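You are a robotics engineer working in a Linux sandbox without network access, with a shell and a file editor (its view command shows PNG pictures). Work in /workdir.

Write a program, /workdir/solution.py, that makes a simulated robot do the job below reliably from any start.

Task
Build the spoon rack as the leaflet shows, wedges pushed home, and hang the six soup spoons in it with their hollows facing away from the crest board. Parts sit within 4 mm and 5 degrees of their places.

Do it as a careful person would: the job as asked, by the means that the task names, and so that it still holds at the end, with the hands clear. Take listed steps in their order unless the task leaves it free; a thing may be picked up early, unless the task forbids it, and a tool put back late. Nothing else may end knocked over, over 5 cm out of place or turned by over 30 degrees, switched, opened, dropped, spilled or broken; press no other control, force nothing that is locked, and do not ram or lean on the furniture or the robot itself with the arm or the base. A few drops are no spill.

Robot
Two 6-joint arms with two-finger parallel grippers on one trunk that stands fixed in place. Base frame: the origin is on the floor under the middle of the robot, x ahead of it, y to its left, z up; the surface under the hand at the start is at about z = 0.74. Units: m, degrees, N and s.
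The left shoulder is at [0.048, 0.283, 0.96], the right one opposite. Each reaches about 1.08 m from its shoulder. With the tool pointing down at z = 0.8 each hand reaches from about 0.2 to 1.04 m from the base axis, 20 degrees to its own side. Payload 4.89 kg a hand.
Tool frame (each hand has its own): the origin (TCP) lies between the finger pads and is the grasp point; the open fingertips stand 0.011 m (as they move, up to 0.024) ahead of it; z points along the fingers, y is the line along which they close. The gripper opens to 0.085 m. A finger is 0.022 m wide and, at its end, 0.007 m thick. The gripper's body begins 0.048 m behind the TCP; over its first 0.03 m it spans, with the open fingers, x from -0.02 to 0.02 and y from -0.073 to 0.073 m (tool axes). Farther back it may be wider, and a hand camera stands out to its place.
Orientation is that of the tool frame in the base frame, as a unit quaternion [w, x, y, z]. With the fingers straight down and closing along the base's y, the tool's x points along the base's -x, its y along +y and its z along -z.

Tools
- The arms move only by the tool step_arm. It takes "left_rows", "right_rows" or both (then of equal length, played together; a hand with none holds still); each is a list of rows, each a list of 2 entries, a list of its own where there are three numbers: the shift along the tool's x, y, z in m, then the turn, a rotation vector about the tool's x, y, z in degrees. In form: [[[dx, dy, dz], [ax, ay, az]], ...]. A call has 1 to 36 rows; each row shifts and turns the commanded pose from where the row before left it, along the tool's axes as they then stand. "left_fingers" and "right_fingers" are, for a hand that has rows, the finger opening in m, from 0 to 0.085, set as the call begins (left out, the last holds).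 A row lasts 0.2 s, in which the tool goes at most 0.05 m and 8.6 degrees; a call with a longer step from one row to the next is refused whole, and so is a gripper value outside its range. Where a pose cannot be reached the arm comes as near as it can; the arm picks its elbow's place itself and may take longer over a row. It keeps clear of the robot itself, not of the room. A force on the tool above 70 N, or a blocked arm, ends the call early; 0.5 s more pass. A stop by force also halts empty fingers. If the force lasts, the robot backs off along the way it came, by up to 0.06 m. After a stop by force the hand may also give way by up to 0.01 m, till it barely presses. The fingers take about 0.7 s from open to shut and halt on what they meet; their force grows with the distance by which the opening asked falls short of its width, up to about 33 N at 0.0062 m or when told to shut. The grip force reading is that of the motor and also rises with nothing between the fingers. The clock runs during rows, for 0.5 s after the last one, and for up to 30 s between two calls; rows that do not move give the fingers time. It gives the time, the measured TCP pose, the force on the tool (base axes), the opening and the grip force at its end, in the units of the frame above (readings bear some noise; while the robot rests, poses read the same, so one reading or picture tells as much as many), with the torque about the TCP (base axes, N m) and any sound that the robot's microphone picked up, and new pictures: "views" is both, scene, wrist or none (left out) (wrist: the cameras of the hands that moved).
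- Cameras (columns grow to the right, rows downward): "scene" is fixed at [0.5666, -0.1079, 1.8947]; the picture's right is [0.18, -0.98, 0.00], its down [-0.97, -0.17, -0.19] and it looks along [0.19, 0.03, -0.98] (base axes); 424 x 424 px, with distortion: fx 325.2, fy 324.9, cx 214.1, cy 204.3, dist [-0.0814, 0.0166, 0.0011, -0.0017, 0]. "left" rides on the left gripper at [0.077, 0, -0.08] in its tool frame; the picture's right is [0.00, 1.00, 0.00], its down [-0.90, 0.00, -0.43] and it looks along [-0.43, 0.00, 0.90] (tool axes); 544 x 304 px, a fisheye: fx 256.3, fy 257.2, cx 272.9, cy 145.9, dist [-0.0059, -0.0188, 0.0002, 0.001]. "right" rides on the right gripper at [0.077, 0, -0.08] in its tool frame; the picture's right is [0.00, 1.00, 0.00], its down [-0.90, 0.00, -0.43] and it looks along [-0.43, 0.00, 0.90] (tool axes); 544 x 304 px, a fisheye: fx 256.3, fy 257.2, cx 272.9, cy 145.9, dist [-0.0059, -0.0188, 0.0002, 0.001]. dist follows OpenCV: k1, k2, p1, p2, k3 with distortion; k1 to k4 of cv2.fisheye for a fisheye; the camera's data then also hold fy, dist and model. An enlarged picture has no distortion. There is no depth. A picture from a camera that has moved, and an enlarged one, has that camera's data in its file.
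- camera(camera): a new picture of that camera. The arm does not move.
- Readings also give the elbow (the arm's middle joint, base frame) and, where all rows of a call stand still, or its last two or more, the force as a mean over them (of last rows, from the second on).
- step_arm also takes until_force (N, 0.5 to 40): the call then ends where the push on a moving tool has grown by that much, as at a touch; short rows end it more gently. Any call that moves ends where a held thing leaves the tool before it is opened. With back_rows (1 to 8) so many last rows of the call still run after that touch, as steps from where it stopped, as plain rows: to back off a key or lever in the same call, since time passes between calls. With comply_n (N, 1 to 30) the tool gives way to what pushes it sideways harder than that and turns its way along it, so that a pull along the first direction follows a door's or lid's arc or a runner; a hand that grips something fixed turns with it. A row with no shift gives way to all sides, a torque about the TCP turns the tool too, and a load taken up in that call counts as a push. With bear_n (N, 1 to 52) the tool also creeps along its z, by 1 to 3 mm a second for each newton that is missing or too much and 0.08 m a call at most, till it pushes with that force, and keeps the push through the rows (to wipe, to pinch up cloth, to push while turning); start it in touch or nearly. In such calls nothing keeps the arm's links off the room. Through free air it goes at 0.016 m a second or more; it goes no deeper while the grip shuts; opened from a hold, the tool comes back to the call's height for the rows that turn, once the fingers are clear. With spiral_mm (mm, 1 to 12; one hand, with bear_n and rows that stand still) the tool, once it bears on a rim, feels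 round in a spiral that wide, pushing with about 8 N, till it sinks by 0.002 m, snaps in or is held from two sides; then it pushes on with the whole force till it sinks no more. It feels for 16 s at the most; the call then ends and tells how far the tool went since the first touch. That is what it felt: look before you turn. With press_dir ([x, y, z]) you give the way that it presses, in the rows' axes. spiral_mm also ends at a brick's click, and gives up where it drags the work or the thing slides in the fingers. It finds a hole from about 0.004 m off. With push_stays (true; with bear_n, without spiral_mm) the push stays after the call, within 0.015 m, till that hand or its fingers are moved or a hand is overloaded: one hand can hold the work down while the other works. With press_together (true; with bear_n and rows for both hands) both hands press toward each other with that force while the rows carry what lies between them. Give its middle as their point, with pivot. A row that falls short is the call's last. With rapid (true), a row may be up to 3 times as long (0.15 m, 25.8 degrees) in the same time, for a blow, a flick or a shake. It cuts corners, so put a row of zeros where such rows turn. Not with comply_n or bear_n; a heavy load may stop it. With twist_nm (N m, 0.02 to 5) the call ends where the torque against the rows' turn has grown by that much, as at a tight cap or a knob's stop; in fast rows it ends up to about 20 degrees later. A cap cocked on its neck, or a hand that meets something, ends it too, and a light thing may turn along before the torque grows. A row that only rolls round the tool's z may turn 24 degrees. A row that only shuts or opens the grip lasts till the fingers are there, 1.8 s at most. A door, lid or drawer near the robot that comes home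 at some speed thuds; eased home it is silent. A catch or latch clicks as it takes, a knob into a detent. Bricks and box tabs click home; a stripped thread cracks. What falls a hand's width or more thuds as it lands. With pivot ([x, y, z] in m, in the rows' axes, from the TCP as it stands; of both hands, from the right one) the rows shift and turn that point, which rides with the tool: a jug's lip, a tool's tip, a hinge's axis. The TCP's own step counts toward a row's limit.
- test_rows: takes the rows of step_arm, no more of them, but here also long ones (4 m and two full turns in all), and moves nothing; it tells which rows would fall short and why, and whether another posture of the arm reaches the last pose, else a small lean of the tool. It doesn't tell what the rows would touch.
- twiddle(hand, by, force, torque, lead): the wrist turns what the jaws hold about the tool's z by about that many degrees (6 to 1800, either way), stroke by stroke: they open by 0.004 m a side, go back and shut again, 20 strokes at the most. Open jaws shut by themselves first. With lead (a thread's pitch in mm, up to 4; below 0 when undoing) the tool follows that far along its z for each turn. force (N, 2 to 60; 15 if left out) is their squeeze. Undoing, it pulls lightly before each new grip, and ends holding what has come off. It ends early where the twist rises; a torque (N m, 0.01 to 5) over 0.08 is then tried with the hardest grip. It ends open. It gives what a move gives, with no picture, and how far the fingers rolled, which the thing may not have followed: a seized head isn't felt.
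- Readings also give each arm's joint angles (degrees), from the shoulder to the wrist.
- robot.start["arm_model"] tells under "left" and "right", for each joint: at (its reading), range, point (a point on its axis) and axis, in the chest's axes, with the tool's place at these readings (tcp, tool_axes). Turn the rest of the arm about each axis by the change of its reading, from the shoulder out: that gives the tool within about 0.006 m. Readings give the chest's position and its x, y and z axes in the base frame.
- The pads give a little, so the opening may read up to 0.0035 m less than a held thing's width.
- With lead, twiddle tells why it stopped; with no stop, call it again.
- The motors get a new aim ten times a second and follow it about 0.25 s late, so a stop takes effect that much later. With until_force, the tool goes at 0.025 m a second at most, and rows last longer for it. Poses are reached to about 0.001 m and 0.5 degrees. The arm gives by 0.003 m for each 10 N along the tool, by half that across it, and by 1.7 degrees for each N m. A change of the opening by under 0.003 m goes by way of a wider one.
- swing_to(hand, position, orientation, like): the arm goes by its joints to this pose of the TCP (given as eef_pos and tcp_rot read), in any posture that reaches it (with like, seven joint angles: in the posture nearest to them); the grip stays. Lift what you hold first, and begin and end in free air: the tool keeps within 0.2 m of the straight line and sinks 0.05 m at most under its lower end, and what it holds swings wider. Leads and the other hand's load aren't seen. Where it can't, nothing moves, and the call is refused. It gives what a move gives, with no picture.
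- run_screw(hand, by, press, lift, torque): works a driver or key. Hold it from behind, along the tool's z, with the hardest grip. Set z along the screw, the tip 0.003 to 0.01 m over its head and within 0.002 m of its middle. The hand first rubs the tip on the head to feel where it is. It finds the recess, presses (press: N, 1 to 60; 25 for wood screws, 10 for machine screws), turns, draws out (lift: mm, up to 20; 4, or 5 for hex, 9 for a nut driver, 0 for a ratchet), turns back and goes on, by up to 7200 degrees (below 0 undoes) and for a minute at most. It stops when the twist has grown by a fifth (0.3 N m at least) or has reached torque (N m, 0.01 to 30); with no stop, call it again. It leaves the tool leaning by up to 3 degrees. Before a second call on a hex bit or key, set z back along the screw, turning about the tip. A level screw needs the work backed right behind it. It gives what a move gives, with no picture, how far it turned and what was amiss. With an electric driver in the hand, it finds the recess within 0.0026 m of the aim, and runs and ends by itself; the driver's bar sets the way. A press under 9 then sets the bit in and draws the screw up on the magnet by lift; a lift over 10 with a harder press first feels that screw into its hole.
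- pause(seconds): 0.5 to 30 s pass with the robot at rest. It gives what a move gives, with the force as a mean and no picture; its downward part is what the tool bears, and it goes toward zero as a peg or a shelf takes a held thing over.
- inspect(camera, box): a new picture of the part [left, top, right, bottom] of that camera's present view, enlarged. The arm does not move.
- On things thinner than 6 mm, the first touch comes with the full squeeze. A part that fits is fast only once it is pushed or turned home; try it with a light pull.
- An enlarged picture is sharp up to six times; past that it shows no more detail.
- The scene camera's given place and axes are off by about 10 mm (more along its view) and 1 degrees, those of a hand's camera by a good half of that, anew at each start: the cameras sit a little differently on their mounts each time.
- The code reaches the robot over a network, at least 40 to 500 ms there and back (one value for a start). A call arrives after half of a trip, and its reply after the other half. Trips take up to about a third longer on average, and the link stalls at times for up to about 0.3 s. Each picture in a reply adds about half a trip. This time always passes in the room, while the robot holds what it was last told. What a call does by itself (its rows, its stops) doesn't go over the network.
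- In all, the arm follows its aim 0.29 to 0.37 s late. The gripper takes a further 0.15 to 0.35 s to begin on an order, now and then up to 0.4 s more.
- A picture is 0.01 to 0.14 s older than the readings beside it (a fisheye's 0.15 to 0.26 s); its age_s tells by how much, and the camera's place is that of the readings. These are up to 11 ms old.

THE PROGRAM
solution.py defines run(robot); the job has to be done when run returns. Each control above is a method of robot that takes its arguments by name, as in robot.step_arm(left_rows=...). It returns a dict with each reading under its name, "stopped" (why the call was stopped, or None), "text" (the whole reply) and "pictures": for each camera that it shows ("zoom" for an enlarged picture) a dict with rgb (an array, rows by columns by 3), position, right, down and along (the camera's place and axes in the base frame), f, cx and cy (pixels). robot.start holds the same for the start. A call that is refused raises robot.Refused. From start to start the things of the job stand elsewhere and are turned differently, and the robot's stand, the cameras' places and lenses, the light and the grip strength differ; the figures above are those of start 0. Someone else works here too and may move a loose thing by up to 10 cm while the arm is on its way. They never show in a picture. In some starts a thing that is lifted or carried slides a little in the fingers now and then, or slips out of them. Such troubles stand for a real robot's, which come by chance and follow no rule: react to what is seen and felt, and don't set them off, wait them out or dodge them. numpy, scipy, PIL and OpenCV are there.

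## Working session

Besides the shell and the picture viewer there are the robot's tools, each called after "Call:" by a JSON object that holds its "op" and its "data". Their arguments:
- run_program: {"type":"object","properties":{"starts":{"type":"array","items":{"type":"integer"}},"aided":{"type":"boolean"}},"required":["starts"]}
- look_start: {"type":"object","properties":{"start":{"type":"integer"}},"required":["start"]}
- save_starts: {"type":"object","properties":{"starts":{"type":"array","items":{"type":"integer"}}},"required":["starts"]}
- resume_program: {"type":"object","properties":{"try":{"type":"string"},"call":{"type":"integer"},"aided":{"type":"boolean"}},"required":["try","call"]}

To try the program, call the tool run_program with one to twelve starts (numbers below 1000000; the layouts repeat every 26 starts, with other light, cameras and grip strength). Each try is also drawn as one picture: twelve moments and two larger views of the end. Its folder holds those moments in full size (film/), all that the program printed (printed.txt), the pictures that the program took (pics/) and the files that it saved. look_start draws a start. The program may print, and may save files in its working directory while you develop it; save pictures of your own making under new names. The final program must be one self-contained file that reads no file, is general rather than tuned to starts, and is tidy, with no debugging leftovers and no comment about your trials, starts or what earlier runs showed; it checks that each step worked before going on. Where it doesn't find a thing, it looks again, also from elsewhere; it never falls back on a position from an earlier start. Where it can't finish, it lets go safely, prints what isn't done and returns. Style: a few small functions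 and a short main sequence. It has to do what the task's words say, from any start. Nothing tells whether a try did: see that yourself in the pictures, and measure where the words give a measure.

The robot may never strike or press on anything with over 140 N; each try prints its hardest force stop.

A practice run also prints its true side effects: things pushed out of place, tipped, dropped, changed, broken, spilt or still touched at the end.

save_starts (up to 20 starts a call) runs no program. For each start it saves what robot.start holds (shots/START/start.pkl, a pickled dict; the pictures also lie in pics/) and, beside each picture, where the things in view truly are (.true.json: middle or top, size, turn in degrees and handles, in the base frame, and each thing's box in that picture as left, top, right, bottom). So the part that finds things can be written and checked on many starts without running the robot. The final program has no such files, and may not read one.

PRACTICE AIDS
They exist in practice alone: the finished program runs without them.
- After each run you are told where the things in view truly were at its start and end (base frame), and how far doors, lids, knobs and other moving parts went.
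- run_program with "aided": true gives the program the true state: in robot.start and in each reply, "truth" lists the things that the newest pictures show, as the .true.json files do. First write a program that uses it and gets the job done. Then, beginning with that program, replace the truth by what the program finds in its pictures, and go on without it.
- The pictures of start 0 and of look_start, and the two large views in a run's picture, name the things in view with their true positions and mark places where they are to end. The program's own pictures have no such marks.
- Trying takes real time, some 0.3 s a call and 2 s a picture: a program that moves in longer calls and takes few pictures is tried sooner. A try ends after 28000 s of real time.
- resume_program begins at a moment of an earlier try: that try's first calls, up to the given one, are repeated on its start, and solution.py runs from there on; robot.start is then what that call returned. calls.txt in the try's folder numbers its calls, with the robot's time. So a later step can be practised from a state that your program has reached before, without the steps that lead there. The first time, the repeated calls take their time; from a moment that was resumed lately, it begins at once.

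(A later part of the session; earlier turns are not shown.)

```bash
cd /workdir; cat src/40_arms.py src/50_hands.py src/55_views.py
```

```text
# ---------------------------------------------------------------- the arms

SHOULDER, UPPER, FORE, OFFSET, WRIST, FLANGE = np.array([60, -420, 960]), 425, 392, 134, 100, 242
LIMITS = np.array([(-165, 165), (-90, 107), (8, 158), (-60, 268), (18, 162), (-172, 172)])
RAISE = np.array([0, 1, 0, 1, 0, 0])


def fingertip(opening):
    """How far the fingertips stand ahead of the tool's origin."""
    return np.sqrt(57 ** 2 - (opening / 2 - 5) ** 2) - 33


def gripper_balls(opening):
    """Balls (x, y, z, radius) in the tool's frame that fill the fingers and their links, then the rest."""
    half, tip, swing = opening / 2, fingertip(opening), opening / 85
    knuckle, elbow = np.array([half + 25, tip - 51]), np.array([55 + 7 * swing, -64 - 23 * swing])
    finger = [(x, half + y, tip, 0) for x in (-11, 11) for y in (0, 7)]
    finger += [(x, half + 3.5, tip - 3.5, 3.5) for x in (-7.5, 0, 7.5)]
    finger += [(x, half + 6.8, tip - z, 6.8) for x in (-5, 5) for z in (12, 21, 30)]
    finger += [(x, half + 9, tip - 44, 9) for x in (-11, 0, 11)] + [(x, *knuckle, 9) for x in (-6, 6)]
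    finger += [(0, *(knuckle + (elbow - knuckle) * t), 14) for t in (0.5, 1)] + [(0, 22, -69, 22)]
    body = [(0, 0, -69, 22), (0, 0, -112, 44), (0, 0, -150, 46), (0, 0, -195, 50), (-42, 0, -94, 20), (-42, 0, -112, 20),
            (81, 0, -99, 25), (56, 0, -112, 16)]
    return np.array(finger + [(x, -y, z, r) for x, y, z, r in finger] + body, float)


def placed(poses, balls):
    """The balls carried by each of the poses."""
    points = balls[..., :3] @ np.swapaxes(poses[..., :3, :3], -1, -2) + poses[..., None, :3, 3]
    return np.concatenate([points, np.broadcast_to(balls[..., 3:], points.shape[:-1] + (1,))], -1)


class Arm:
    """Kinematics of an arm in its usual posture; the left one mirrors the right. All methods take batches."""

    def __init__(self, name):
        self.name, self.mirror = name, np.diag([1, 1 if name == "right" else -1, 1, 1])

    def joints(self, tools):
        """Joint angles for tool poses; out of reach, the elbow's angle is negative."""
        x, _, z, origin = np.moveaxis((self.mirror @ tools @ self.mirror)[..., :3, :], -1, 0)
        wrist = origin - FLANGE * z - SHOULDER
        away = np.maximum(norm(wrist[..., :2], axis=-1), OFFSET)
        pan = np.arctan2(wrist[..., 1], wrist[..., 0]) - np.arcsin(OFFSET / away)
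        ahead = np.stack([np.cos(pan), np.sin(pan), 0 * pan], -1)
        pitch = np.arctan2(-(z * ahead).sum(-1), -z[..., 2])
        link = ahead * np.cos(pitch)[..., None] - Z * np.sin(pitch)[..., None]
        out, up = ((wrist - WRIST * link) * ahead).sum(-1), (wrist - WRIST * link)[..., 2]
        bend = (out ** 2 + up ** 2 - UPPER ** 2 - FORE ** 2) / (2 * UPPER * FORE)
        elbow = np.arccos(np.clip(bend, -1, 1)) - np.maximum(bend - 1, 0)
        lift = np.arctan2(out, up) - np.arctan2(FORE * np.sin(elbow), UPPER + FORE * np.cos(elbow))
        lean = np.arccos(np.clip((z * np.cross(Z, ahead)).sum(-1), -1, 1))
        spin = np.arctan2((x * np.cross(link, z)).sum(-1), -(x * link).sum(-1))
        return np.degrees(np.stack([pan, lift, elbow, lift + elbow - pitch, lean, spin], -1))

    @staticmethod
    def slack(joints):
        """By how many degrees the joints stay within their limits."""
        return np.minimum(joints - LIMITS[:, 0], LIMITS[:, 1] - joints).min(-1)

    def chain(self, joints):
        """The tool poses at these joint angles, and balls that fill the arm."""
        pan, lift, elbow, wrist, lean, spin = np.moveaxis(np.radians(joints), -1, 0)[..., None]
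        ahead, side = X * np.cos(pan) + Y * np.sin(pan), Y * np.cos(pan) - X * np.sin(pan)
        upper, fore, link = (ahead * np.sin(a) + Z * np.cos(a)
                             for a in (lift, lift + elbow, lift + elbow - wrist + np.pi / 2))
        z = np.cross(link, side) * -np.sin(lean) + side * np.cos(lean)
        x = np.cross(link, z) * np.sin(spin) - link * np.cos(spin)
        middle = SHOULDER + UPPER * upper
        end = middle + FORE * fore
        head = end + OFFSET * side + WRIST * link
        tools = np.zeros(x.shape[:-1] + (4, 4)) + np.eye(4)
        tools[..., :3, :] = np.stack([x, np.cross(z, x), z, head + FLANGE * z], -1)
        balls = [(SHOULDER + UPPER * t * upper + 138 * side, 66) for t in (0.3, 0.55, 0.8, 1)] + [(middle + 20 * side, 62)]
        balls += [(middle + FORE * t * fore + 7 * side, 46) for t in (0.15, 0.3, 0.45, 0.6, 0.75, 0.88)]
        balls += [(end + s * side, 46) for s in (-15, 22, 60, 98)] + [(head - s * link, 46) for s in (0, 40, 80, 120)]
        balls += [(head + s * z, 46) for s in (-26, 22)]
        balls = np.stack([np.concatenate([point, 0 * pan + radius], -1) for point, radius in balls], -2)
        return self.mirror @ tools @ self.mirror, balls @ self.mirror
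BACK, LIFT = 40, 34 * Z


class Hand(Arm):
    """An arm with its gripper and camera. aim is the pose last commanded, tool the one last read.

    load is the thing it holds, grasp the grip used for it, and hold the load's pose in the tool's frame.
    """

    def __init__(self, robot, room, name):
        super().__init__(name)
        self.robot, self.room, self.load, self.grasp, self.hold = robot, room, None, None, None
        self.lens = Lens(robot.start["pictures"][name])
        self.read(robot.start)
        self.aim, self.halt = self.tool, ""
        self.wait_at(self.tool)

    def wait_at(self, rest):
        """Makes this the pose in which the hand waits while the other works; idle fills the arm there."""
        balls = self.balls(self.joints(rest), gripper_balls(85))
        self.rest, self.idle = rest, balls[balls[:, 3] > 20]

    def read(self, reply):
        self.reply, self.tool = reply, pose(*np.array(reply[self.name + "_eef_pos"]) * 1000)
        self.tool[:3, :3] = Rotation.from_quat(np.roll(reply[self.name + "_tcp_rot"], -1)).as_matrix()
        self.width, self.force = reply[self.name + "_grip_width"] * 1000, np.array(reply[self.name + "_force"])
        if self.load:
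            self.load.pose = self.tool @ self.hold

    def bulk(self, opening=0):
        """Balls in the tool's frame that fill the gripper, opened at least this far, and its load."""
        own = gripper_balls(max(opening, self.width))
        return np.r_[own, placed(self.hold, self.load.shape.balls)] if self.load else own

    def balls(self, joints, bulk):
        tools, links = self.chain(joints)
        return np.concatenate([links, placed(tools, bulk)], -2)

    def clearance(self, joints, bulk, things=None):
        """The least gap to the room, with these things in it, for each posture; -100 for one that is impossible."""
        able, things = self.slack(joints) > -4, things or self.room.without(self.load)
        gaps, bulk = np.full(able.shape, -100.0), np.broadcast_to(bulk, able.shape + bulk.shape[-2:])
        for first in range(0, able.sum(), 400):
            batch = tuple(index[first:first + 400] for index in np.nonzero(able))
            gaps[batch] = self.room.clearance(self.balls(joints[batch], bulk[batch]), self, things)
        return gaps

    def follow(self, poses, opening=None, **options):
        """Commands these poses one after the other; tells whether the arm stopped on the way."""
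        if opening is not None:
            options[self.name + "_fingers"] = float(np.clip(opening, 0, 85)) / 1000
        for first in range(0, len(poses), 36):
            path = np.array([self.aim, *poses[first:first + 36]])
            steps = [numbers(step) for step in inv(path[:-1]) @ path[1:]]
            rows = [[(step[:3] / 1000).tolist(), step[3:].tolist()] for step in steps]
            self.read(self.robot.step_arm(**{self.name + "_rows": rows}, **options))
            self.aim = path[-1]
            self.halt = self.reply["stopped"] or ("out of reach" if "out of reach" in self.reply["text"] else "")
            if self.halt:
                passed = [path[0]] + [p for a, b in zip(path, path[1:]) for p in between(a, b, 0.5, 0.5)]
                self.aim = min(passed, key=lambda p: np.dot(apart(p, self.tool), (1, 3)))
            if "now the measured one" in self.halt or "out of reach" in self.halt:
                self.aim = self.tool
            if self.load and (self.width < 3 or "left the" in self.halt):
                lost, self.load = self.load, None
                lost.pose = lost.origin
                self.grip(self.grasp.opening)
                raise Trouble(f"the {lost.shape.name} slipped out of the {self.name} hand")
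            if self.halt:
                return True
        return False

    def shift(self, vector, step=15, **options):
        """A straight move from the commanded pose; tells whether it was stopped."""
        return self.follow(between(self.aim, shifted(self.aim, vector), step), **options)

    def settle(self, goal, within=0.8, tip=pose()):
        """Moves straight to a near goal, and corrects the aim till the tool, or a tip that it carries, is there."""
        for share in (1, 0.7, 0.6, 0.6, 0.6, 0.6):
            error = numbers(inv(self.tool @ tip) @ goal @ tip)
            if norm(error[:3]) < within and norm(error[3:]) < 0.7 * within:
                return
            if self.follow(between(self.aim, self.aim @ tip @ pose(*error * share) @ inv(tip), 10, 4)):
                raise Trouble(f"the {self.name} hand met something: {self.halt}")

    def grip(self, opening):
        self.follow([self.aim], opening)

    def release(self, opening):
        """Lets go and draws back along the fingers."""
        self.load = None
        self.grip(opening)
        self.shift(-BACK * self.aim[:3, 2], 10)

    def waypoints(self, ends):
        """Postures through which a way between two tool poses may lead: theirs, and more above and around them."""
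        own, random = self.joints(ends), np.random.default_rng(0)
        backed = [self.joints(tools) for tools in (ends @ pose(z=-50), shifted(ends, 50 * Z), shifted(ends, 120 * Z))]
        spread = random.uniform(0.2, 1.3, (200, 1))
        drawn = own[0] + (own[1] - own[0]) * random.choice((0, 0.5, 1), (200, 1))
        drawn += spread * (random.normal(size=(200, 6)) * (12, 12, 20, 25, 20, 30) - 20 * RAISE)
        return np.concatenate([own, *backed, *(own - angle * RAISE for angle in (5, 12, 22, 36)), drawn])

    def route(self, goal, opening=0):
        """Tool poses along the shortest free way to the goal, or None; it may be narrow only near its ends."""
        bulk, ends = self.bulk(opening), np.array([self.aim, goal])
        tight = self.clearance(self.joints(ends), bulk)

        def free(joints):
            far = np.stack([remoteness(self.chain(joints)[0], end) for end in ends], 1)
            return self.clearance(joints, bulk) >= np.minimum((tight - 2 + 0.2 * np.maximum(far - 40, 0)).min(1), 26)

        nodes = self.waypoints(ends)
        nodes, legs = nodes[free(nodes)], {}
        lengths = spatial.distance.cdist(nodes, nodes) + 8
        for _ in range(400 if tight[1] > 5 else 0):
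            distances, onward = csgraph.dijkstra(lengths, indices=1, return_predecessors=True)
            way = [0]
            while way[-1] != 1 and np.isfinite(distances[0]):
                way.append(onward[way[-1]])
            for a, b in set(zip(way, way[1:])) - set(legs):
                legs[a, b] = np.linspace(nodes[a], nodes[b], int(max(abs(nodes[b] - nodes[a]) / (1, 1, 1, 2, 2, 4))) + 2)
                if not (free(legs[a, b][::6]).all() and free(legs[a, b]).all()):
                    lengths[a, b] = lengths[b, a] = np.inf
            if np.isfinite(lengths[way[:-1], way[1:]]).all():
                return self.paced(np.concatenate([legs[leg] for leg in zip(way, way[1:])]), bulk) if way[1:] else None
        return None

    def paced(self, joints, bulk):
        """Tool poses along these postures, one for each row, closer together where the way is narrow."""
        tools = self.chain(joints)[0]
        steps = remoteness(tools[1:], tools[:-1])
        gone = np.r_[0, np.cumsum(steps)]
        pace = np.min(np.clip(0.7 * self.clearance(joints, bulk), 7, 46) + 0.3 * abs(gone - gone[:, None]), 1)
        turns = remoteness(tools[1:], tools[:-1], 0) / 16
        time = np.r_[0, np.cumsum(np.maximum(turns, steps / pace[1:]) + 1e-6)]
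        times = np.linspace(0, time[-1], int(time[-1]) + 2)[1:]
        return list(self.chain(np.stack([np.interp(times, time, angles) for angles in joints.T], 1))[0])

    def go(self, goal, opening=None, poses=None):
        """Moves to the goal through free air, with the other arm out of the way."""
        poses = poses or self.route(goal, opening or 0)
        if not poses:
            raise Trouble(f"no free way for the {self.name} arm")
        for other in self.room.hands:
            if other is not self and not other.resting():
                other.go(other.rest)
        poses = [p for a, b in zip([self.aim] + poses, poses) for p in between(a, b, 49, 8.4)]
        if self.follow(poses, opening):
            raise Trouble(f"the {self.name} arm was stopped: {self.halt}")
        self.aim = self.aim @ pose(*numbers(inv(self.aim) @ self.tool) / 2)

    def resting(self):
        return max(apart(self.aim, self.rest)) < 8

    def withdraw(self):
        """Chooses a place to wait at that is well clear of the wall, and goes there."""
        postures = np.array([(pan, -12, 105, 95, 90, 0.0) for pan in range(-30, 61, 15)])
        rest = self.chain(postures[np.argmax(np.minimum(self.clearance(postures, self.bulk()), 50))])[0]
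        self.go(rest)
        self.wait_at(rest)

    def look(self):
        """A picture from the hand's camera at rest."""
        self.follow([self.aim], views="wrist")
        return self.view(self.reply["pictures"][self.name])

    def view(self, picture):
        view = View(picture, self.lens, self.tool[:3, 3], gripper_balls(self.width)[:-4])
        self.tool = view.tool
        if self.load:
            self.load.pose = self.tool @ self.hold
        return view


class Room:
    """The bench, whose frame lies at its front right corner with x to the back, and all that stands on it.

    length is how far to the left the work reaches, wall how far to the right of the bench the arms may go. Of the
    things, rack lists the foot and what is built on it, and stock the stand and what came in it. misses lists the
    tool poses at which a grip has failed.
    """

    def __init__(self, robot):
        self.things, self.rack, self.stock, self.layers, self.misses = [], [], [], [], []
        self.hands = [Hand(robot, self, name) for name in ("left", "right")]
        self.bench, self.length, self.wall = pose(z=BENCH), 1400, -30

    def without(self, *things):
        return [thing for thing in self.things if thing not in things]

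    def working(self):
        return [hand for hand in self.hands if hand.lens.calibrated]

    def stocked(self):
        return [thing for thing in self.stock if not thing.seat and thing not in self.loads()]

    def loads(self):
        return [hand.load for hand in self.hands if hand.load]

    def clearance(self, balls, hand, things):
        """For each set of balls the least gap to the bench, the wall at its right, the things and the other arm."""
        points, radii = balls[..., :3].reshape(-1, 3), balls[..., 3].ravel()
        local = carry(inv(self.bench), points)
        gaps = np.minimum(local[:, 2], local[:, 1] + self.wall)
        for field, height in self.layers:
            near = local[:, 2] - radii < height + 60
            gaps[near] = np.minimum(gaps[near], extruded(field(local[near]), local[near, 2] - height))
        low = np.flatnonzero(local[:, 2] - radii < 330)
        for thing, far in zip(things, spatial.distance.cdist([thing.centre for thing in things] + [X], points[low])):
            near = low[far - radii[low] < thing.shape.radius + 40]
            if len(near):
                gaps[near] = np.minimum(gaps[near], thing.distance(points[near]))
        idle, = (other.idle for other in self.hands if other is not hand)
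        near = np.all((points > idle[:, :3].min(0) - 220) & (points < idle[:, :3].max(0) + 220), 1)
        gaps[near] = np.minimum(gaps[near], (spatial.distance.cdist(points[near], idle[:, :3]) - idle[:, 3]).min(1) - 45)
        return (gaps - radii).reshape(balls.shape[:-1]).min(-1)
# ---------------------------------------------------------------- where to look from

def vantages(hand, target, distance, taken, wanted):
    """Free tool poses, with costs, whose camera faces the target and differs by wanted degrees from those taken."""
    ways = [Z] + [heading(a) * np.cos(up) + Z * np.sin(up) for up in np.radians((72, 56, 40)) for a in range(0, 360, 30)]
    cameras = np.array([frame(target + way * distance, heading(spin + 7), -way)
                        for way in ways for spin in range(0, 360, 30)])
    tools = cameras @ inv(MOUNT)
    joints = hand.joints(tools)
    costs = norm((joints - hand.joints(hand.aim)) * (2, 1, 0.5, 0.7, 1, 0.5), axis=1) / 8 + 25 * (1 + cameras[:, 2, 2])
    for view in taken:
        sideways = np.degrees(np.arccos(np.clip(cameras[:, :3, 2] @ unit(target - view.eye), -1, 1)))
        turned = np.degrees(Rotation.from_matrix(view.tool[:3, :3].T @ tools[:, :3, :3]).magnitude())
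        costs += np.maximum(wanted - np.minimum(sideways, 45) - np.maximum(turned - 45, 0) * (wanted > 45), 0)
    for thing in hand.room.things:
        if thing is not hand.load and thing.distance(target) > 15:
            costs += 60 * np.repeat(thing.hides(target[None].repeat(len(ways), 0), cameras[::12, :3, 3]), 12)
    free = (hand.clearance(joints, hand.bulk()) > 18) & (hand.slack(joints) > 5)
    return [(cost, hand, tool) for cost, tool in zip(costs[free], tools[free])]


def look_at(hands, target, distance, taken=(), wanted=45):
    """A view of the target from about this distance, with the handiest of the hands."""
    for farther in (1, 1.4, 1.9):
        options = [option for hand in hands for option in vantages(hand, target, distance * farther, taken, wanted)]
        for _, hand, tool in sorted(options, key=lambda option: option[0])[:3]:
            poses = hand.route(tool)
            if poses:
                hand.go(tool, poses=poses)
                return hand.look()
    raise Trouble("no place to look from")
```

```bash
cd /workdir; cat src/60_plans.py src/70_survey.py
```

```text
# ---------------------------------------------------------------- how to hold a part and where to put it

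class Grip:
    """A way to hold a part: the fingers come from above and close along the part's axis "across" at a spot.

    With lying, the spot lies under the part and the fingertips stay just above it. Fingers that are twisted about z or
    banked about x turn the part as they shut, so that the tool's pose in the part's frame goes from pose to hold.
    A rough grip only serves to move a part aside.
    """

    def __init__(self, spot, across, width, spare, lean, sign, twist, bank, lying, rough, cost):
        along, (cosine, sine, _), middle = np.cross(across, Z), heading(lean), np.array(spot) * (1, 1, 0)
        z = along * sine - Z * cosine
        tip = along * 13 * sine * abs(sine) + Z * (1 + 11 * abs(sine)) if lying else 13 * z
        self.hold = frame(spot + tip - z * fingertip(width), sign * across, z)
        self.pose = pose(*middle, rz=twist) @ pose(rx=bank) @ pose(*-middle) @ self.hold
        self.width, self.bank, self.rough = width, bank, rough
        self.opening = min(width / heading(twist)[0] + 24 * abs(np.tan(np.radians(twist))) + spare, 85)
        self.cost = cost + (lean / 57) ** 2 + (twist / 25) ** 2 + (bank / 16) ** 2 + rough


def grips(spots, across, width, spare, leans, twists=(0,), banks=(0,), lying=True, rough=False, far=np.inf):
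    """All grips at these spots; a spot costs more the farther it is from the first, 1 at the distance far."""
    return [Grip(spot, across, width, spare, *angles, lying, rough, (norm(np.subtract(spot, spots[0])) / far) ** 2)
            for spot, *angles in itertools.product(spots, leans, (1, -1), twists, banks)]


def rough_grips(*places):
    """Rough grips, deep and shallow, across a part that lies along x: for each x, the width there and the most bank."""
    found = []
    for x, width, most in places:
        found += grips([(x, 0, -6)], Y, width, 12, ROUGH_LEANS, (0, -25, 25, -45, 45, -57, 57), rough=True)
        found += grips([(x, 0, -6), (x, 0, -3.5)], Y, width, 9, range(-48, 49, 16), (0, -25, 25),
                       range(-most, most + 1, 12), rough=True, far=2) if most else []
    return found


class Grips:
    """Those of some grips that clear the part itself, with their numbers as arrays.

    bulks holds the balls that fill each gripper, open and as its fingertips come together.
    """

    def __init__(self, shape, candidates):
        self.each = []
        for grip in candidates:
            balls = placed(grip.pose, gripper_balls(grip.opening))
            if (Thing(shape, pose()).distance(balls[:, :3]) - balls[:, 3]).min() > (0.5 if shape is FOOT else 2):
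                self.each.append(grip)
        self.poses, self.holds, self.costs, self.banks, self.rough = (
            np.array([getattr(grip, name) for grip in self.each]) for name in ("pose", "hold", "cost", "bank", "rough"))
        shut = np.array([gripper_balls(grip.width + 2) for grip in self.each])
        self.bulks = np.hstack([[gripper_balls(grip.opening) for grip in self.each], shut[:, shut[0, :, 3] < 4]])


LEANS, ROUGH_LEANS = range(-70, 71, 10), (-60, -52, -45, -40, -33, -24, -12, 0, 12, 24, 33, 40, 45, 52, 60)
GRIPS = {shape: Grips(shape, candidates) for shape, candidates in (
    (FOOT, grips([(x, 0, -7) for x in (-115.15, 115.15)], X, 19.7, 4.8, (-16, -8, 0, 8, 16))),
    (SIDE, grips([(0, 14.5, 132), (0, -2, 124), (0, -34, 76)], X, 10, 24, LEANS, lying=False, far=90)),
    (SHELF, grips([(x, 0, -6) for x in (0, -22, 22, -45, 45, -70, 70)], Y, 44, 14, LEANS, far=60)),
    (CREST, grips([(x, 0, 70 - abs(x) / 8) for x in (0, -20, 20, -40, 40, -60, 60, -80, 80)], Y, 8, 24, LEANS,
                  lying=False, far=60)),
    (WEDGE, grips([(-20, 0, -5)], Y, 13, 16, range(0, 51, 10)) + rough_grips((-12, 13, 0), (12, 10, 0))
     + grips([(0, 0, -6)], X, 48, 14, ROUGH_LEANS, range(-24, 25, 8), rough=True)),
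    (LONG_SPOON, grips([(46, 0, -6)], Y, 25, 16, range(-10, 41, 10))
     + rough_grips((44, 25, 12), (72, 18, 24), (100, 15, 24), (130, 16, 24))),
    (SHORT_SPOON, grips([(33, 0, -6)], Y, 25, 14, range(-10, 41, 10))
     + rough_grips((34, 24, 12), (60, 17, 24), (88, 15, 24))))}


class Seat:
    """A place in the rack: the part's pose there, and the direction it comes from.

    It is let go short of that pose, after it has gone in by depth or has met this force. pecks lists the shifts, along
    the fingers' pads and across them, at which the opening is felt for.
    """

    def __init__(self, name, shape, where, out, depth, short=0, force=10):
        self.name, self.shape, self.pose, self.out, self.depth = name, shape, where, out, depth
        self.release, self.force, self.beyond = shifted(where, out * short), force, 0 if short else 5
        self.stage = out * (depth + 28) + Z * 12 * (shape is WEDGE)
        along, across = [(a, 0) for a in (2, -2, 4, -4, 6, -6)], [(0, a) for a in (1.4, -1.4, 2.8, -2.8)]
        order = (along[:2] + across + along[2:] if shape.bowl else across[:2] + along + across[2:])
        self.pecks = [(0, 0)] + (across if shape is WEDGE else order)


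def hanging(x, y, z):
    return frame((x, y - 1, z), X, -Y)


SEATS = ([Seat("a side", SIDE, pose(x), Z, 20) for x in (SPAN, -SPAN)]
         + [Seat("the lower shelf", SHELF, pose(0, LOW_Y, 94), Z, 35),
            Seat("the upper shelf", SHELF, pose(0, HIGH_Y, 144), Z, 35)]
         + [Seat("a wedge", WEDGE, pose(end * 98.5, y, z, rz=90 + 90 * end), end * X, 23, 7.5, 3)
            for y, z in ((LOW_Y, 106), (HIGH_Y, 156)) for end in (1, -1)]
         + [Seat("the crest board", CREST, pose(0, CREST_Y, 150), Z, 40)]
         + [Seat("a long spoon", LONG_SPOON, hanging(x, HIGH_Y, 205), Z, 81, 11, 3) for x in (0, 55, -55)]
         + [Seat("a short spoon", SHORT_SPOON, hanging(x, LOW_Y, 138.5), Z, 53, 11, 3) for x in (0, 55, -55)])


def strains(room, things, shape, tools, lift, wanted=True):
    """How hard it is to come to these tool poses (by place and grip) and to lift a part off there.

    The costs are given by place, hand and grip, and are infinite for what is impossible or not wanted.
    """
    costs = np.full((len(tools), 2, tools.shape[1]), np.inf)
    for index, hand in enumerate(room.hands):
        place, grip = np.nonzero(np.broadcast_to(wanted, costs.shape)[:, index] & hand.lens.calibrated)
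        tool = tools[place, grip]
        joints = hand.joints(np.stack([tool, shifted(tool, 4 * Z), tool @ pose(z=-BACK), shifted(tool, lift)], 1))
        slack = hand.slack(joints).min(-1)
        place, grip, joints, slack = (array[slack > 0] for array in (place, grip, joints, slack))
        gaps = hand.clearance(joints, GRIPS[shape].bulks[grip, None], things)
        cost = (np.maximum(20 - slack, 0) / 10) ** 2 + np.maximum((0, 5, 15, 15) - gaps, 0) @ (0, 0.5, 0.1, 0.1)
        costs[place, index, grip] = np.where((gaps > (0.2, 0.2, 6, 6)).all(1), cost, np.inf)
    return costs


def taking(room, things, thing):
    """The cost of taking a thing up from among these things, by hand and grip; a bank may only offset its roll."""
    known, others = GRIPS[thing.shape], [other for other in things if other is not thing]
    held = np.array([[hand.load is thing and grip is hand.grasp for grip in known.each] for hand in room.hands])
    if held.any():
        return np.where(held, 0, np.inf)
    tools, rolled = thing.pose @ known.poses, roll(thing.pose)
    tried = sum(8 * np.exp(-remoteness(tools, miss) / 40) for miss in room.misses)
    wanted = abs(known.banks + rolled) + abs(known.banks) < abs(rolled) + 8
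    return known.costs + tried + strains(room, others, thing.shape, tools[None], LIFT, wanted)[0]


def seating(room, things, seat, site, wanted=True):
    """The cost of putting a part in its seat with the foot at this site, by the part's turn, hand and grip."""
    known = GRIPS[seat.shape]
    tools = np.array([site @ seat.release @ turn @ known.holds for turn in seat.shape.turns])
    return strains(room, things, seat.shape, tools, site[:3, :3] @ seat.stage, wanted & ~known.rough)


def floor_plan(room, things, clutter=True):
    """The distance on the bench to these things, and to the clutter and the edges of the working area."""
    taken = room.layers[-1][0].values < 0
    taken[:-CORNER[1] // CELL] = taken[:, :-CORNER[0] // CELL] = taken[-1] = taken[:, -1] = True
    taken = np.uint8(taken & clutter)
    for thing in things:
        outline = (carry(inv(room.bench) @ thing.pose, thing.shape.balls[:, :3])[:, :2] - CORNER) / CELL
        cv2.fillConvexPoly(taken, cv2.convexHull(np.int32(np.rint(outline))), 1)
    return Field(taken > 0, CORNER, CELL)


def floor_gaps(room, plan, shape, places):
    """The least distance in a floor plan for a part at each of these places."""
    local, points = inv(room.bench) @ places, [*shape.balls[::2, :3], shape.centre]
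    return functools.reduce(np.minimum, (plan(local[..., :2, :3] @ point + local[..., :2, 3]) for point in points))


def free_spots(room, things, shape):
    """Poses at which a part can lie on the bench, and a cost for each that has little room around it."""
    draws = np.random.default_rng(0).uniform((30, 60, 0), (420, room.length, 360), (6000, 3))
    spots = np.array([room.bench @ pose(x, y, shape.thick / 2, rz=angle) for x, y, angle in draws])
    gaps = floor_gaps(room, floor_plan(room, things), shape, spots)
    return spots[gaps > 18][:700], np.maximum(36 - gaps[gaps > 18][:700], 0) / 8


class Move:
    """A thing, the hand and the grip for it, and where it is to go: into a seat with a turn, or else to a spot."""

    def __init__(self, room, thing, costs, targets, seat=None):
        target, hand, grip = np.unravel_index(costs.argmin(), costs.shape)
        self.cost, self.thing, self.seat, self.target = costs.min(), thing, seat, targets[target]
        self.hand, self.grip = room.hands[hand], GRIPS[thing.shape].each[grip]


def direct_move(room, thing, seat):
    take = taking(room, room.things, thing) + (np.inf if thing.awry else 0)
    put = seating(room, room.without(thing), seat, room.rack[0].pose, np.isfinite(take))
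    return Move(room, thing, take + put, thing.shape.turns, seat)


def relay_move(room, seat, things, thing):
    """A move to a free spot among these things from which the part can best go on to the seat."""
    known, others = GRIPS[thing.shape], [other for other in things if other is not thing]
    take, (spots, cramped) = taking(room, room.things, thing), free_spots(room, things, thing.shape)
    onward = known.costs + seating(room, others, seat, things[0].pose).min(0)
    handy = [np.isfinite(costs) & (costs <= np.sort(costs)[:, 11:12]) for costs in (take, onward)]
    first = take + strains(room, others, thing.shape, spots[:, None] @ known.holds, LIFT, handy[0])
    second = onward + strains(room, others, thing.shape, spots[:, None] @ known.poses, LIFT, handy[1])
    astray = 20 + norm(spots[:, :3, 3] - carry(things[0].pose, -200 * Y), axis=1) / 50
    return Move(room, thing, first + (2 + cramped + np.minimum(second.min((1, 2)), astray))[:, None, None], spots)


def best_move(room, seat, *parts):
    """The easiest move that brings one of the parts into the seat or nearer to it; it may be impossible."""
    later = room.things + [Thing(seat.shape, room.rack[0].pose @ seat.pose)]
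    now = {thing: min(taking(room, room.things, thing).min(), 20) for thing in parts}
    urgency = {thing: min(taking(room, later, thing).min(), 20) - now[thing] for thing in parts}
    moves = [direct_move(room, thing, seat) for thing in parts]
    if min(move.cost for move in moves) > 4 and seat.shape in LOOSE:
        thing = min(parts, key=now.get)
        moves.append(relay_move(room, seat, room.things, thing))
        moves[-1].cost += 3 * thing.relays
    return min(moves, key=lambda move: move.cost - urgency[move.thing])


def facing(room, where):
    """The foot's pose, end for end if need be, such that the rack will face the front of the bench."""
    return max((where @ turn for turn in FOOT.turns), key=lambda site: site[:3, 1] @ room.bench[:3, 0])


def built(site, count=len(SEATS)):
    """The foot at a site and so many parts in their seats."""
    return [Thing(FOOT, site)] + [Thing(seat.shape, site @ seat.pose) for seat in SEATS[:count]]


def site_cost(room, site, takes, waiting):
    """How hard it is to build the rack at this site and to take up the waiting parts from beside it.

    takes gives the cost of taking up the sides and the crest.
    """
    around, total = [thing for thing in room.things if thing.shape in (STAND, LEAFLET, CREST)], 0
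    for index, seat in sorted(enumerate(SEATS), key=lambda entry: entry[1].shape is not CREST):
        take = takes.get(seat.shape, GRIPS[seat.shape].costs)
        total += (take + seating(room, built(site, index) + around, seat, site, take < take.min() + 5)).min() ** 2
        if np.isinf(total):
            return total
    return total + sum(min(taking(room, built(site, 2 if thing.shape is SHELF else 4) + around, thing).min(), 12) ** 2
                       for thing in waiting)


class Drags:
    """The cheapest ways to drag the foot over the bench, on a grid of shifts and turns round its present pose."""

    def __init__(self, room):
        self.room, foot = room, room.rack[0]
        steps = np.meshgrid(np.arange(-168, 90, 8), np.arange(-200, 201, 10), np.arange(-124, 125, 4), indexing="ij")
        self.places = np.zeros(steps[0].shape + (4, 4)) + [pose(rz=angle) @ foot.pose for angle in steps[2][0, 0]]
        self.places[..., :3, 3] = foot.pose[:3, 3] + np.stack(steps[:2], -1) @ room.bench[:3, :2].T
        start, small = (steps[0] == 0) & (steps[1] == 0) & (steps[2] == 0), small_things(room)
        gaps = floor_gaps(room, floor_plan(room, room.without(foot, *small)), FOOT, self.places)
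        free = gaps >= min(gaps[start][0], 6)
        reached = np.zeros_like(free)
        for hand, grip in itertools.product(room.hands, GRIPS[FOOT].poses):
            reached[free & ~reached] = hand.slack(hand.joints(self.places[free & ~reached] @ grip)) > 4
        free &= reached
        tolls = np.where(free, 1 + np.maximum(16 - gaps, 0) / 4, np.inf)
        tolls[free] += 5 * (floor_gaps(room, floor_plan(room, small, False), FOOT, self.places[free]) < 8)
        self.costs, self.roomy = np.where(start, 0, np.inf), gaps > 9
        for _ in range(70):
            self.costs = np.minimum(self.costs, ndimage.minimum_filter(self.costs, 3) + tolls)

    def sites(self):
        """Cells with the foot pulled as near as it will come, at various turns and places along the bench."""
        cells = np.argwhere(np.isfinite(self.costs) & self.roomy)
        local = inv(self.room.bench) @ self.places[tuple(cells.T)]
        turns = np.degrees(np.arcsin(local[:, 0, 0] * np.sign(local[:, 1, 0])))
        order = np.argsort(local[:, 0, 3] + 0.3 * self.costs[tuple(cells.T)])
        groups = np.rint(np.c_[turns / 4, local[:, 1, 3] / 20])[order]
        first = np.unique(groups, axis=0, return_index=True)[1]
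        return [tuple(cell) for cell in cells[order[np.sort(first[abs(groups[first, 0]) < 12])]][:150]]

    def way(self, cell):
        """The foot's poses from the present one to that of a cell."""
        cells, costs = [np.array(cell)], np.pad(self.costs, 1, constant_values=np.inf)
        steps = np.array(sorted(itertools.product((-1, 0, 1), repeat=3), key=norm))
        while self.costs[tuple(cells[-1])] > 0:
            cells.append(cells[-1] + steps[np.argmin(costs[tuple((cells[-1] + 1 + steps).T)])])
        return self.places[tuple(np.array(cells[::-1]).T)]


def small_things(room):
    return [thing for thing in room.things if thing.shape in SMALL and not thing.seat]


def way_to_site(room):
    """The foot's poses on the way to a site where all seats can be reached; just one if it lies well."""
    takes = {shape: np.max([taking(room, room.things, thing) for thing in room.things if thing.shape is shape], 0)
             for shape in (SIDE, CREST)}
    waiting = [thing for thing in room.things
               if thing.shape is SHELF or thing.shape is WEDGE and np.isinf(taking(room, room.things, thing).min())]
    present = site_cost(room, facing(room, room.rack[0].pose), takes, waiting)
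    if present > 12:
        drags = Drags(room)
        costs = {cell: site_cost(room, facing(room, drags.places[cell]), takes, waiting) + drags.costs[cell] / 10
                 for cell in drags.sites()}
        cell = min(costs, key=costs.get, default=None)
        if cell and costs[cell] + 4 < present:
            return drags.way(cell)
    return room.rack[0].pose[None]
# ---------------------------------------------------------------- finding things

CELL, CORNER = 2, np.array([-40, -40])
LEVEL = (7, 7, 0.01, 0.01, 0.01, 2.5)
# For each shape: its outline's height over the bench, how far a first guess may be off, and the merit that it needs.
GUESSES = {FOOT: (22, UNCALIBRATED, 1.3), STAND: (27, LEVEL, 1.05), LEAFLET_HEM: (1, LEVEL, 0.9),
           SHELF: (22, (4, 4, 6, 2, 3, 2), 0.9), WEDGE: (12, (4, 4, 1, 1, 1, 5), 1.25),
           LONG_SPOON: (22, (4, 4, 6, 10, 5, 3), 1.1), SHORT_SPOON: (22, (4, 4, 6, 10, 6, 4), 1.1),
           **dict.fromkeys(RESTS, (6, (1.5, 1.5, 0.01, 0.01, 0.01, 1.5), 0.8))}
LOOSE = {SHELF: 2, LONG_SPOON: 3, SHORT_SPOON: 3, **dict.fromkeys(RESTS, 1), WEDGE: 4}
UNDERLAYS = (*RESTS, *RESTS.values())


def find_bench(views, within):
    """The bench's frame, from the green area that the views show within this distance."""
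    points = lattice((-200, -1500), (1900, 1700), 5, BENCH)
    green = np.zeros(points.shape[:2], bool)
    for view in views:
        near = norm(points - view.eye, axis=-1) < within
        green |= (sample(view.usable * view.likeness("bench"), view.pixels(points)) > 0.6) & near
    green = ndimage.binary_opening(green, np.ones((4, 4)))
    if green.sum() < 4000:
        raise Trouble("the bench is not in view")
    labels = ndimage.label(ndimage.binary_dilation(green, iterations=20))[0] * green
    spots = points[labels == np.argmax(np.bincount(labels[green]))]
    hull = spots[spatial.ConvexHull(spots[:, :2]).vertices]
    turn = pose(rz=min(np.arange(-90, 90, 0.5), key=lambda angle: np.ptp(hull @ heading(angle))))
    return turn @ pose(*carry(inv(turn), hull).min(0))


def blanket(height, beyond=0):
    """A layer that covers the bench from this far to the left of its right edge."""
    return Field(np.pad(np.ones((160, 70), bool), 1), (-10, beyond - 10), 10), height


def overview(room, offset=0):
    """Views of the bench from high above."""
    spots = zip(itertools.cycle((150 + offset, 400 - offset)), range(150, 1051, 150))
    return [look_at(room.hands, carry(room.bench, (x, y, 0)), 430) for x, y in spots]


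def bench_points(room, level):
    return carry(room.bench, lattice(CORNER, (700, room.length), CELL, level))


def variants(thing):
    """Poses that are easily mistaken for the thing's."""
    if thing.shape in (WEDGE, STAND, LEAFLET):
        return [thing.pose, thing.pose @ pose(rz=180)]
    if thing.shape.bowl:
        return [thing.pose] + [levelled(thing.pose) @ pose(rx=angle) for angle in (0, 22, -22, 44, -44)]
    return [thing.pose]


def afloat(room, thing):
    """How far a spoon seems to lie above the bench or rest that bears it; below zero if it seems sunk in."""
    points = carry(thing.pose, thing.shape.points)
    gaps = [other.distance(points).min() for other in room.things if other.shape in UNDERLAYS]
    return min(gaps + [points[:, 2].min() - BENCH])


def best_fit(room, things, views, starts, spread, borne=False):
    """Fits things that lie together from each of several poses for the first of them; keeps the best fit.

    A fit's merit is its support; with borne, it is less if the fit leaves the thing afloat or sunk.
    """
    parts, fits = [inv(things[0].pose) @ thing.pose for thing in things], []
    for start in starts:
        for thing, part in zip(things, parts):
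            thing.pose = start @ part
        fits.append(Fit(things, views, spread, room.things))
        fits[-1].merit = fits[-1].support - (0.04 * max(abs(afloat(room, things[0])) - 1.5, 0) if borne else 0)
    best = max(fits, key=lambda fit: fit.merit)
    best.place(best.state)
    return best


def nearest(views, thing, count):
    return sorted(views, key=lambda view: norm(view.eye - thing.centre))[:count]


def runs_on(image, x, y, angle):
    """From 0 to 1, how far a strip of walnut seems to run on past an end of a wedge that lies so in a plan view."""
    ends = ((x, y) + np.outer([-36, -31, 31, 36], heading(angle)[:2])) / CELL
    return abs(sample(image, ends.reshape(2, 2, 2))).mean(1).max()


def guesses(room, shape, views):
    """Poses at which the views may show a thing of this shape that is not yet known, each with a score up to 1."""
    level = GUESSES[shape][0]
    image = plan_view(views, shape.material, bench_points(room, level), room.things)[0]
    if shape is STAND:
        green = plan_view(views, "bench", bench_points(room, 0), room.things)[1]
        image = np.where(green < 0, -1, np.sqrt((1 - green) * np.maximum(image, 0)))
    found = [(score - 0.4 * (runs_on(image, x, y, angle) if shape is WEDGE else 0),
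              room.bench @ pose(*CORNER + (x, y), level - shape.thick / 2, rz=angle) @ pose(*-shape.centre))
             for score, x, y, angle in matches(shape, image, CELL)]
    return sorted(found, key=lambda guess: -guess[0])


def overlaps(room, thing):
    """Whether the thing would lie where a known one does."""
    spine = carry(thing.pose, (thing.shape.balls[:, :3] + thing.shape.centre) / 2)
    return any((other.distance(spine) < 2).mean() > 0.15 for other in room.things)


def discover(room, shape, views, count):
    """Adds up to count things of this shape to the room, with what goes with them; returns those added."""
    found, added = [], []
    for score, where in guesses(room, shape, views)[:count + 4] if count > 0 else []:
        things = [Thing(part, where @ offset) for part, offset in GROUPS.get(shape, [(shape, pose())])]
        starts = [where] if shape.bowl else variants(things[0])
        fit = best_fit(room, things, nearest(views, things[0], 1 if shape is FOOT else 3), starts, GUESSES[shape][1])
        found.append((score + fit.support, things))
    for merit, things in sorted(found, key=lambda entry: -entry[0]):
        if merit > GUESSES[shape][2] and count and (shape in RESTS or not overlaps(room, things[0])):
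            room.things, added, count = room.things + things, added + things, count - 1
    return added


def insist(room, shape, views):
    """Finds the one thing of this shape, with more views if need be."""
    for offset in (120, 250, None):
        things = discover(room, shape, views, 1)
        if things or offset is None:
            break
        views += overview(room, offset)
    if not things:
        raise Trouble(f"the {shape.name} was not found")
    return things


def working_length(room, views):
    """How far from the bench's right edge the first large thing to the left of the stand lies."""
    green = plan_view(views, "bench", bench_points(room, 0), room.things)[1]
    solid = ndimage.binary_opening((green[:, 30:280] >= 0) & (green[:, 30:280] < 0.3), np.ones((12, 30)))
    places = CORNER[1] + CELL * np.flatnonzero(solid.any(1))
    return min(places[places > carry(inv(room.bench), room.stock[0].centre)[1] + 130], default=room.length) - 5


def take_stock(room, views):
    """Finds the parts that lie about, and the rests and other clutter under and between them."""
    room.things = [thing for thing in room.things
                   if thing.seat or thing in room.loads() or thing.shape not in (*LOOSE, *UNDERLAYS)]
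    for shape, count in LOOSE.items():
        discover(room, shape, views, count - sum(thing.shape is shape for thing in room.things))
    points, low = bench_points(room, 12), [thing for thing in room.things if thing.shape in SMALL + UNDERLAYS]
    walnut = plan_view(views, "walnut", points, room.without(*low))[0]
    clutter = ndimage.binary_opening(abs(walnut) > 0.5, np.ones((3, 3)))
    for thing in low + room.rack + room.stock:
        clutter &= thing.distance(points) > (12 if thing.shape in UNDERLAYS else 7)
    room.layers = [blanket(130, room.length), (Field(clutter, CORNER, CELL), 11)]


def explore(room, pictures):
    """Finds the bench and all that is on it, and calibrates the hand cameras on the way."""
    views = [View(pictures["scene"], Lens(pictures["scene"]))] + [hand.view(pictures[hand.name]) for hand in room.hands]
    room.bench, room.layers = find_bench(views, 3000), [blanket(265)]
    for hand in room.hands:
        hand.withdraw()
    views = overview(room)
    room.rack = insist(room, FOOT, views)
    calibrate(views, room.rack[0])
    room.bench = find_bench(views, 800)
    room.stock = insist(room, STAND, views)
    insist(room, LEAFLET_HEM, views)
    room.length = working_length(room, views)
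    room.layers, close = [blanket(130, room.length), blanket(45)], []
    for hand in room.hands:
        if len(vantages(hand, room.rack[0].centre, 250, [], 0)) > 5:
            for _ in range(5):
                close.append(look_at([hand], room.rack[0].centre, 250, [v for v in close if v.lens is hand.lens], 75))
    calibrate(views + close, room.rack[0])
    room.bench, room.wall = find_bench(views, 800), 30
    Fit(room.stock, nearest(views + close, room.stock[0], 5), LEVEL, room.things)
    take_stock(room, views)
```

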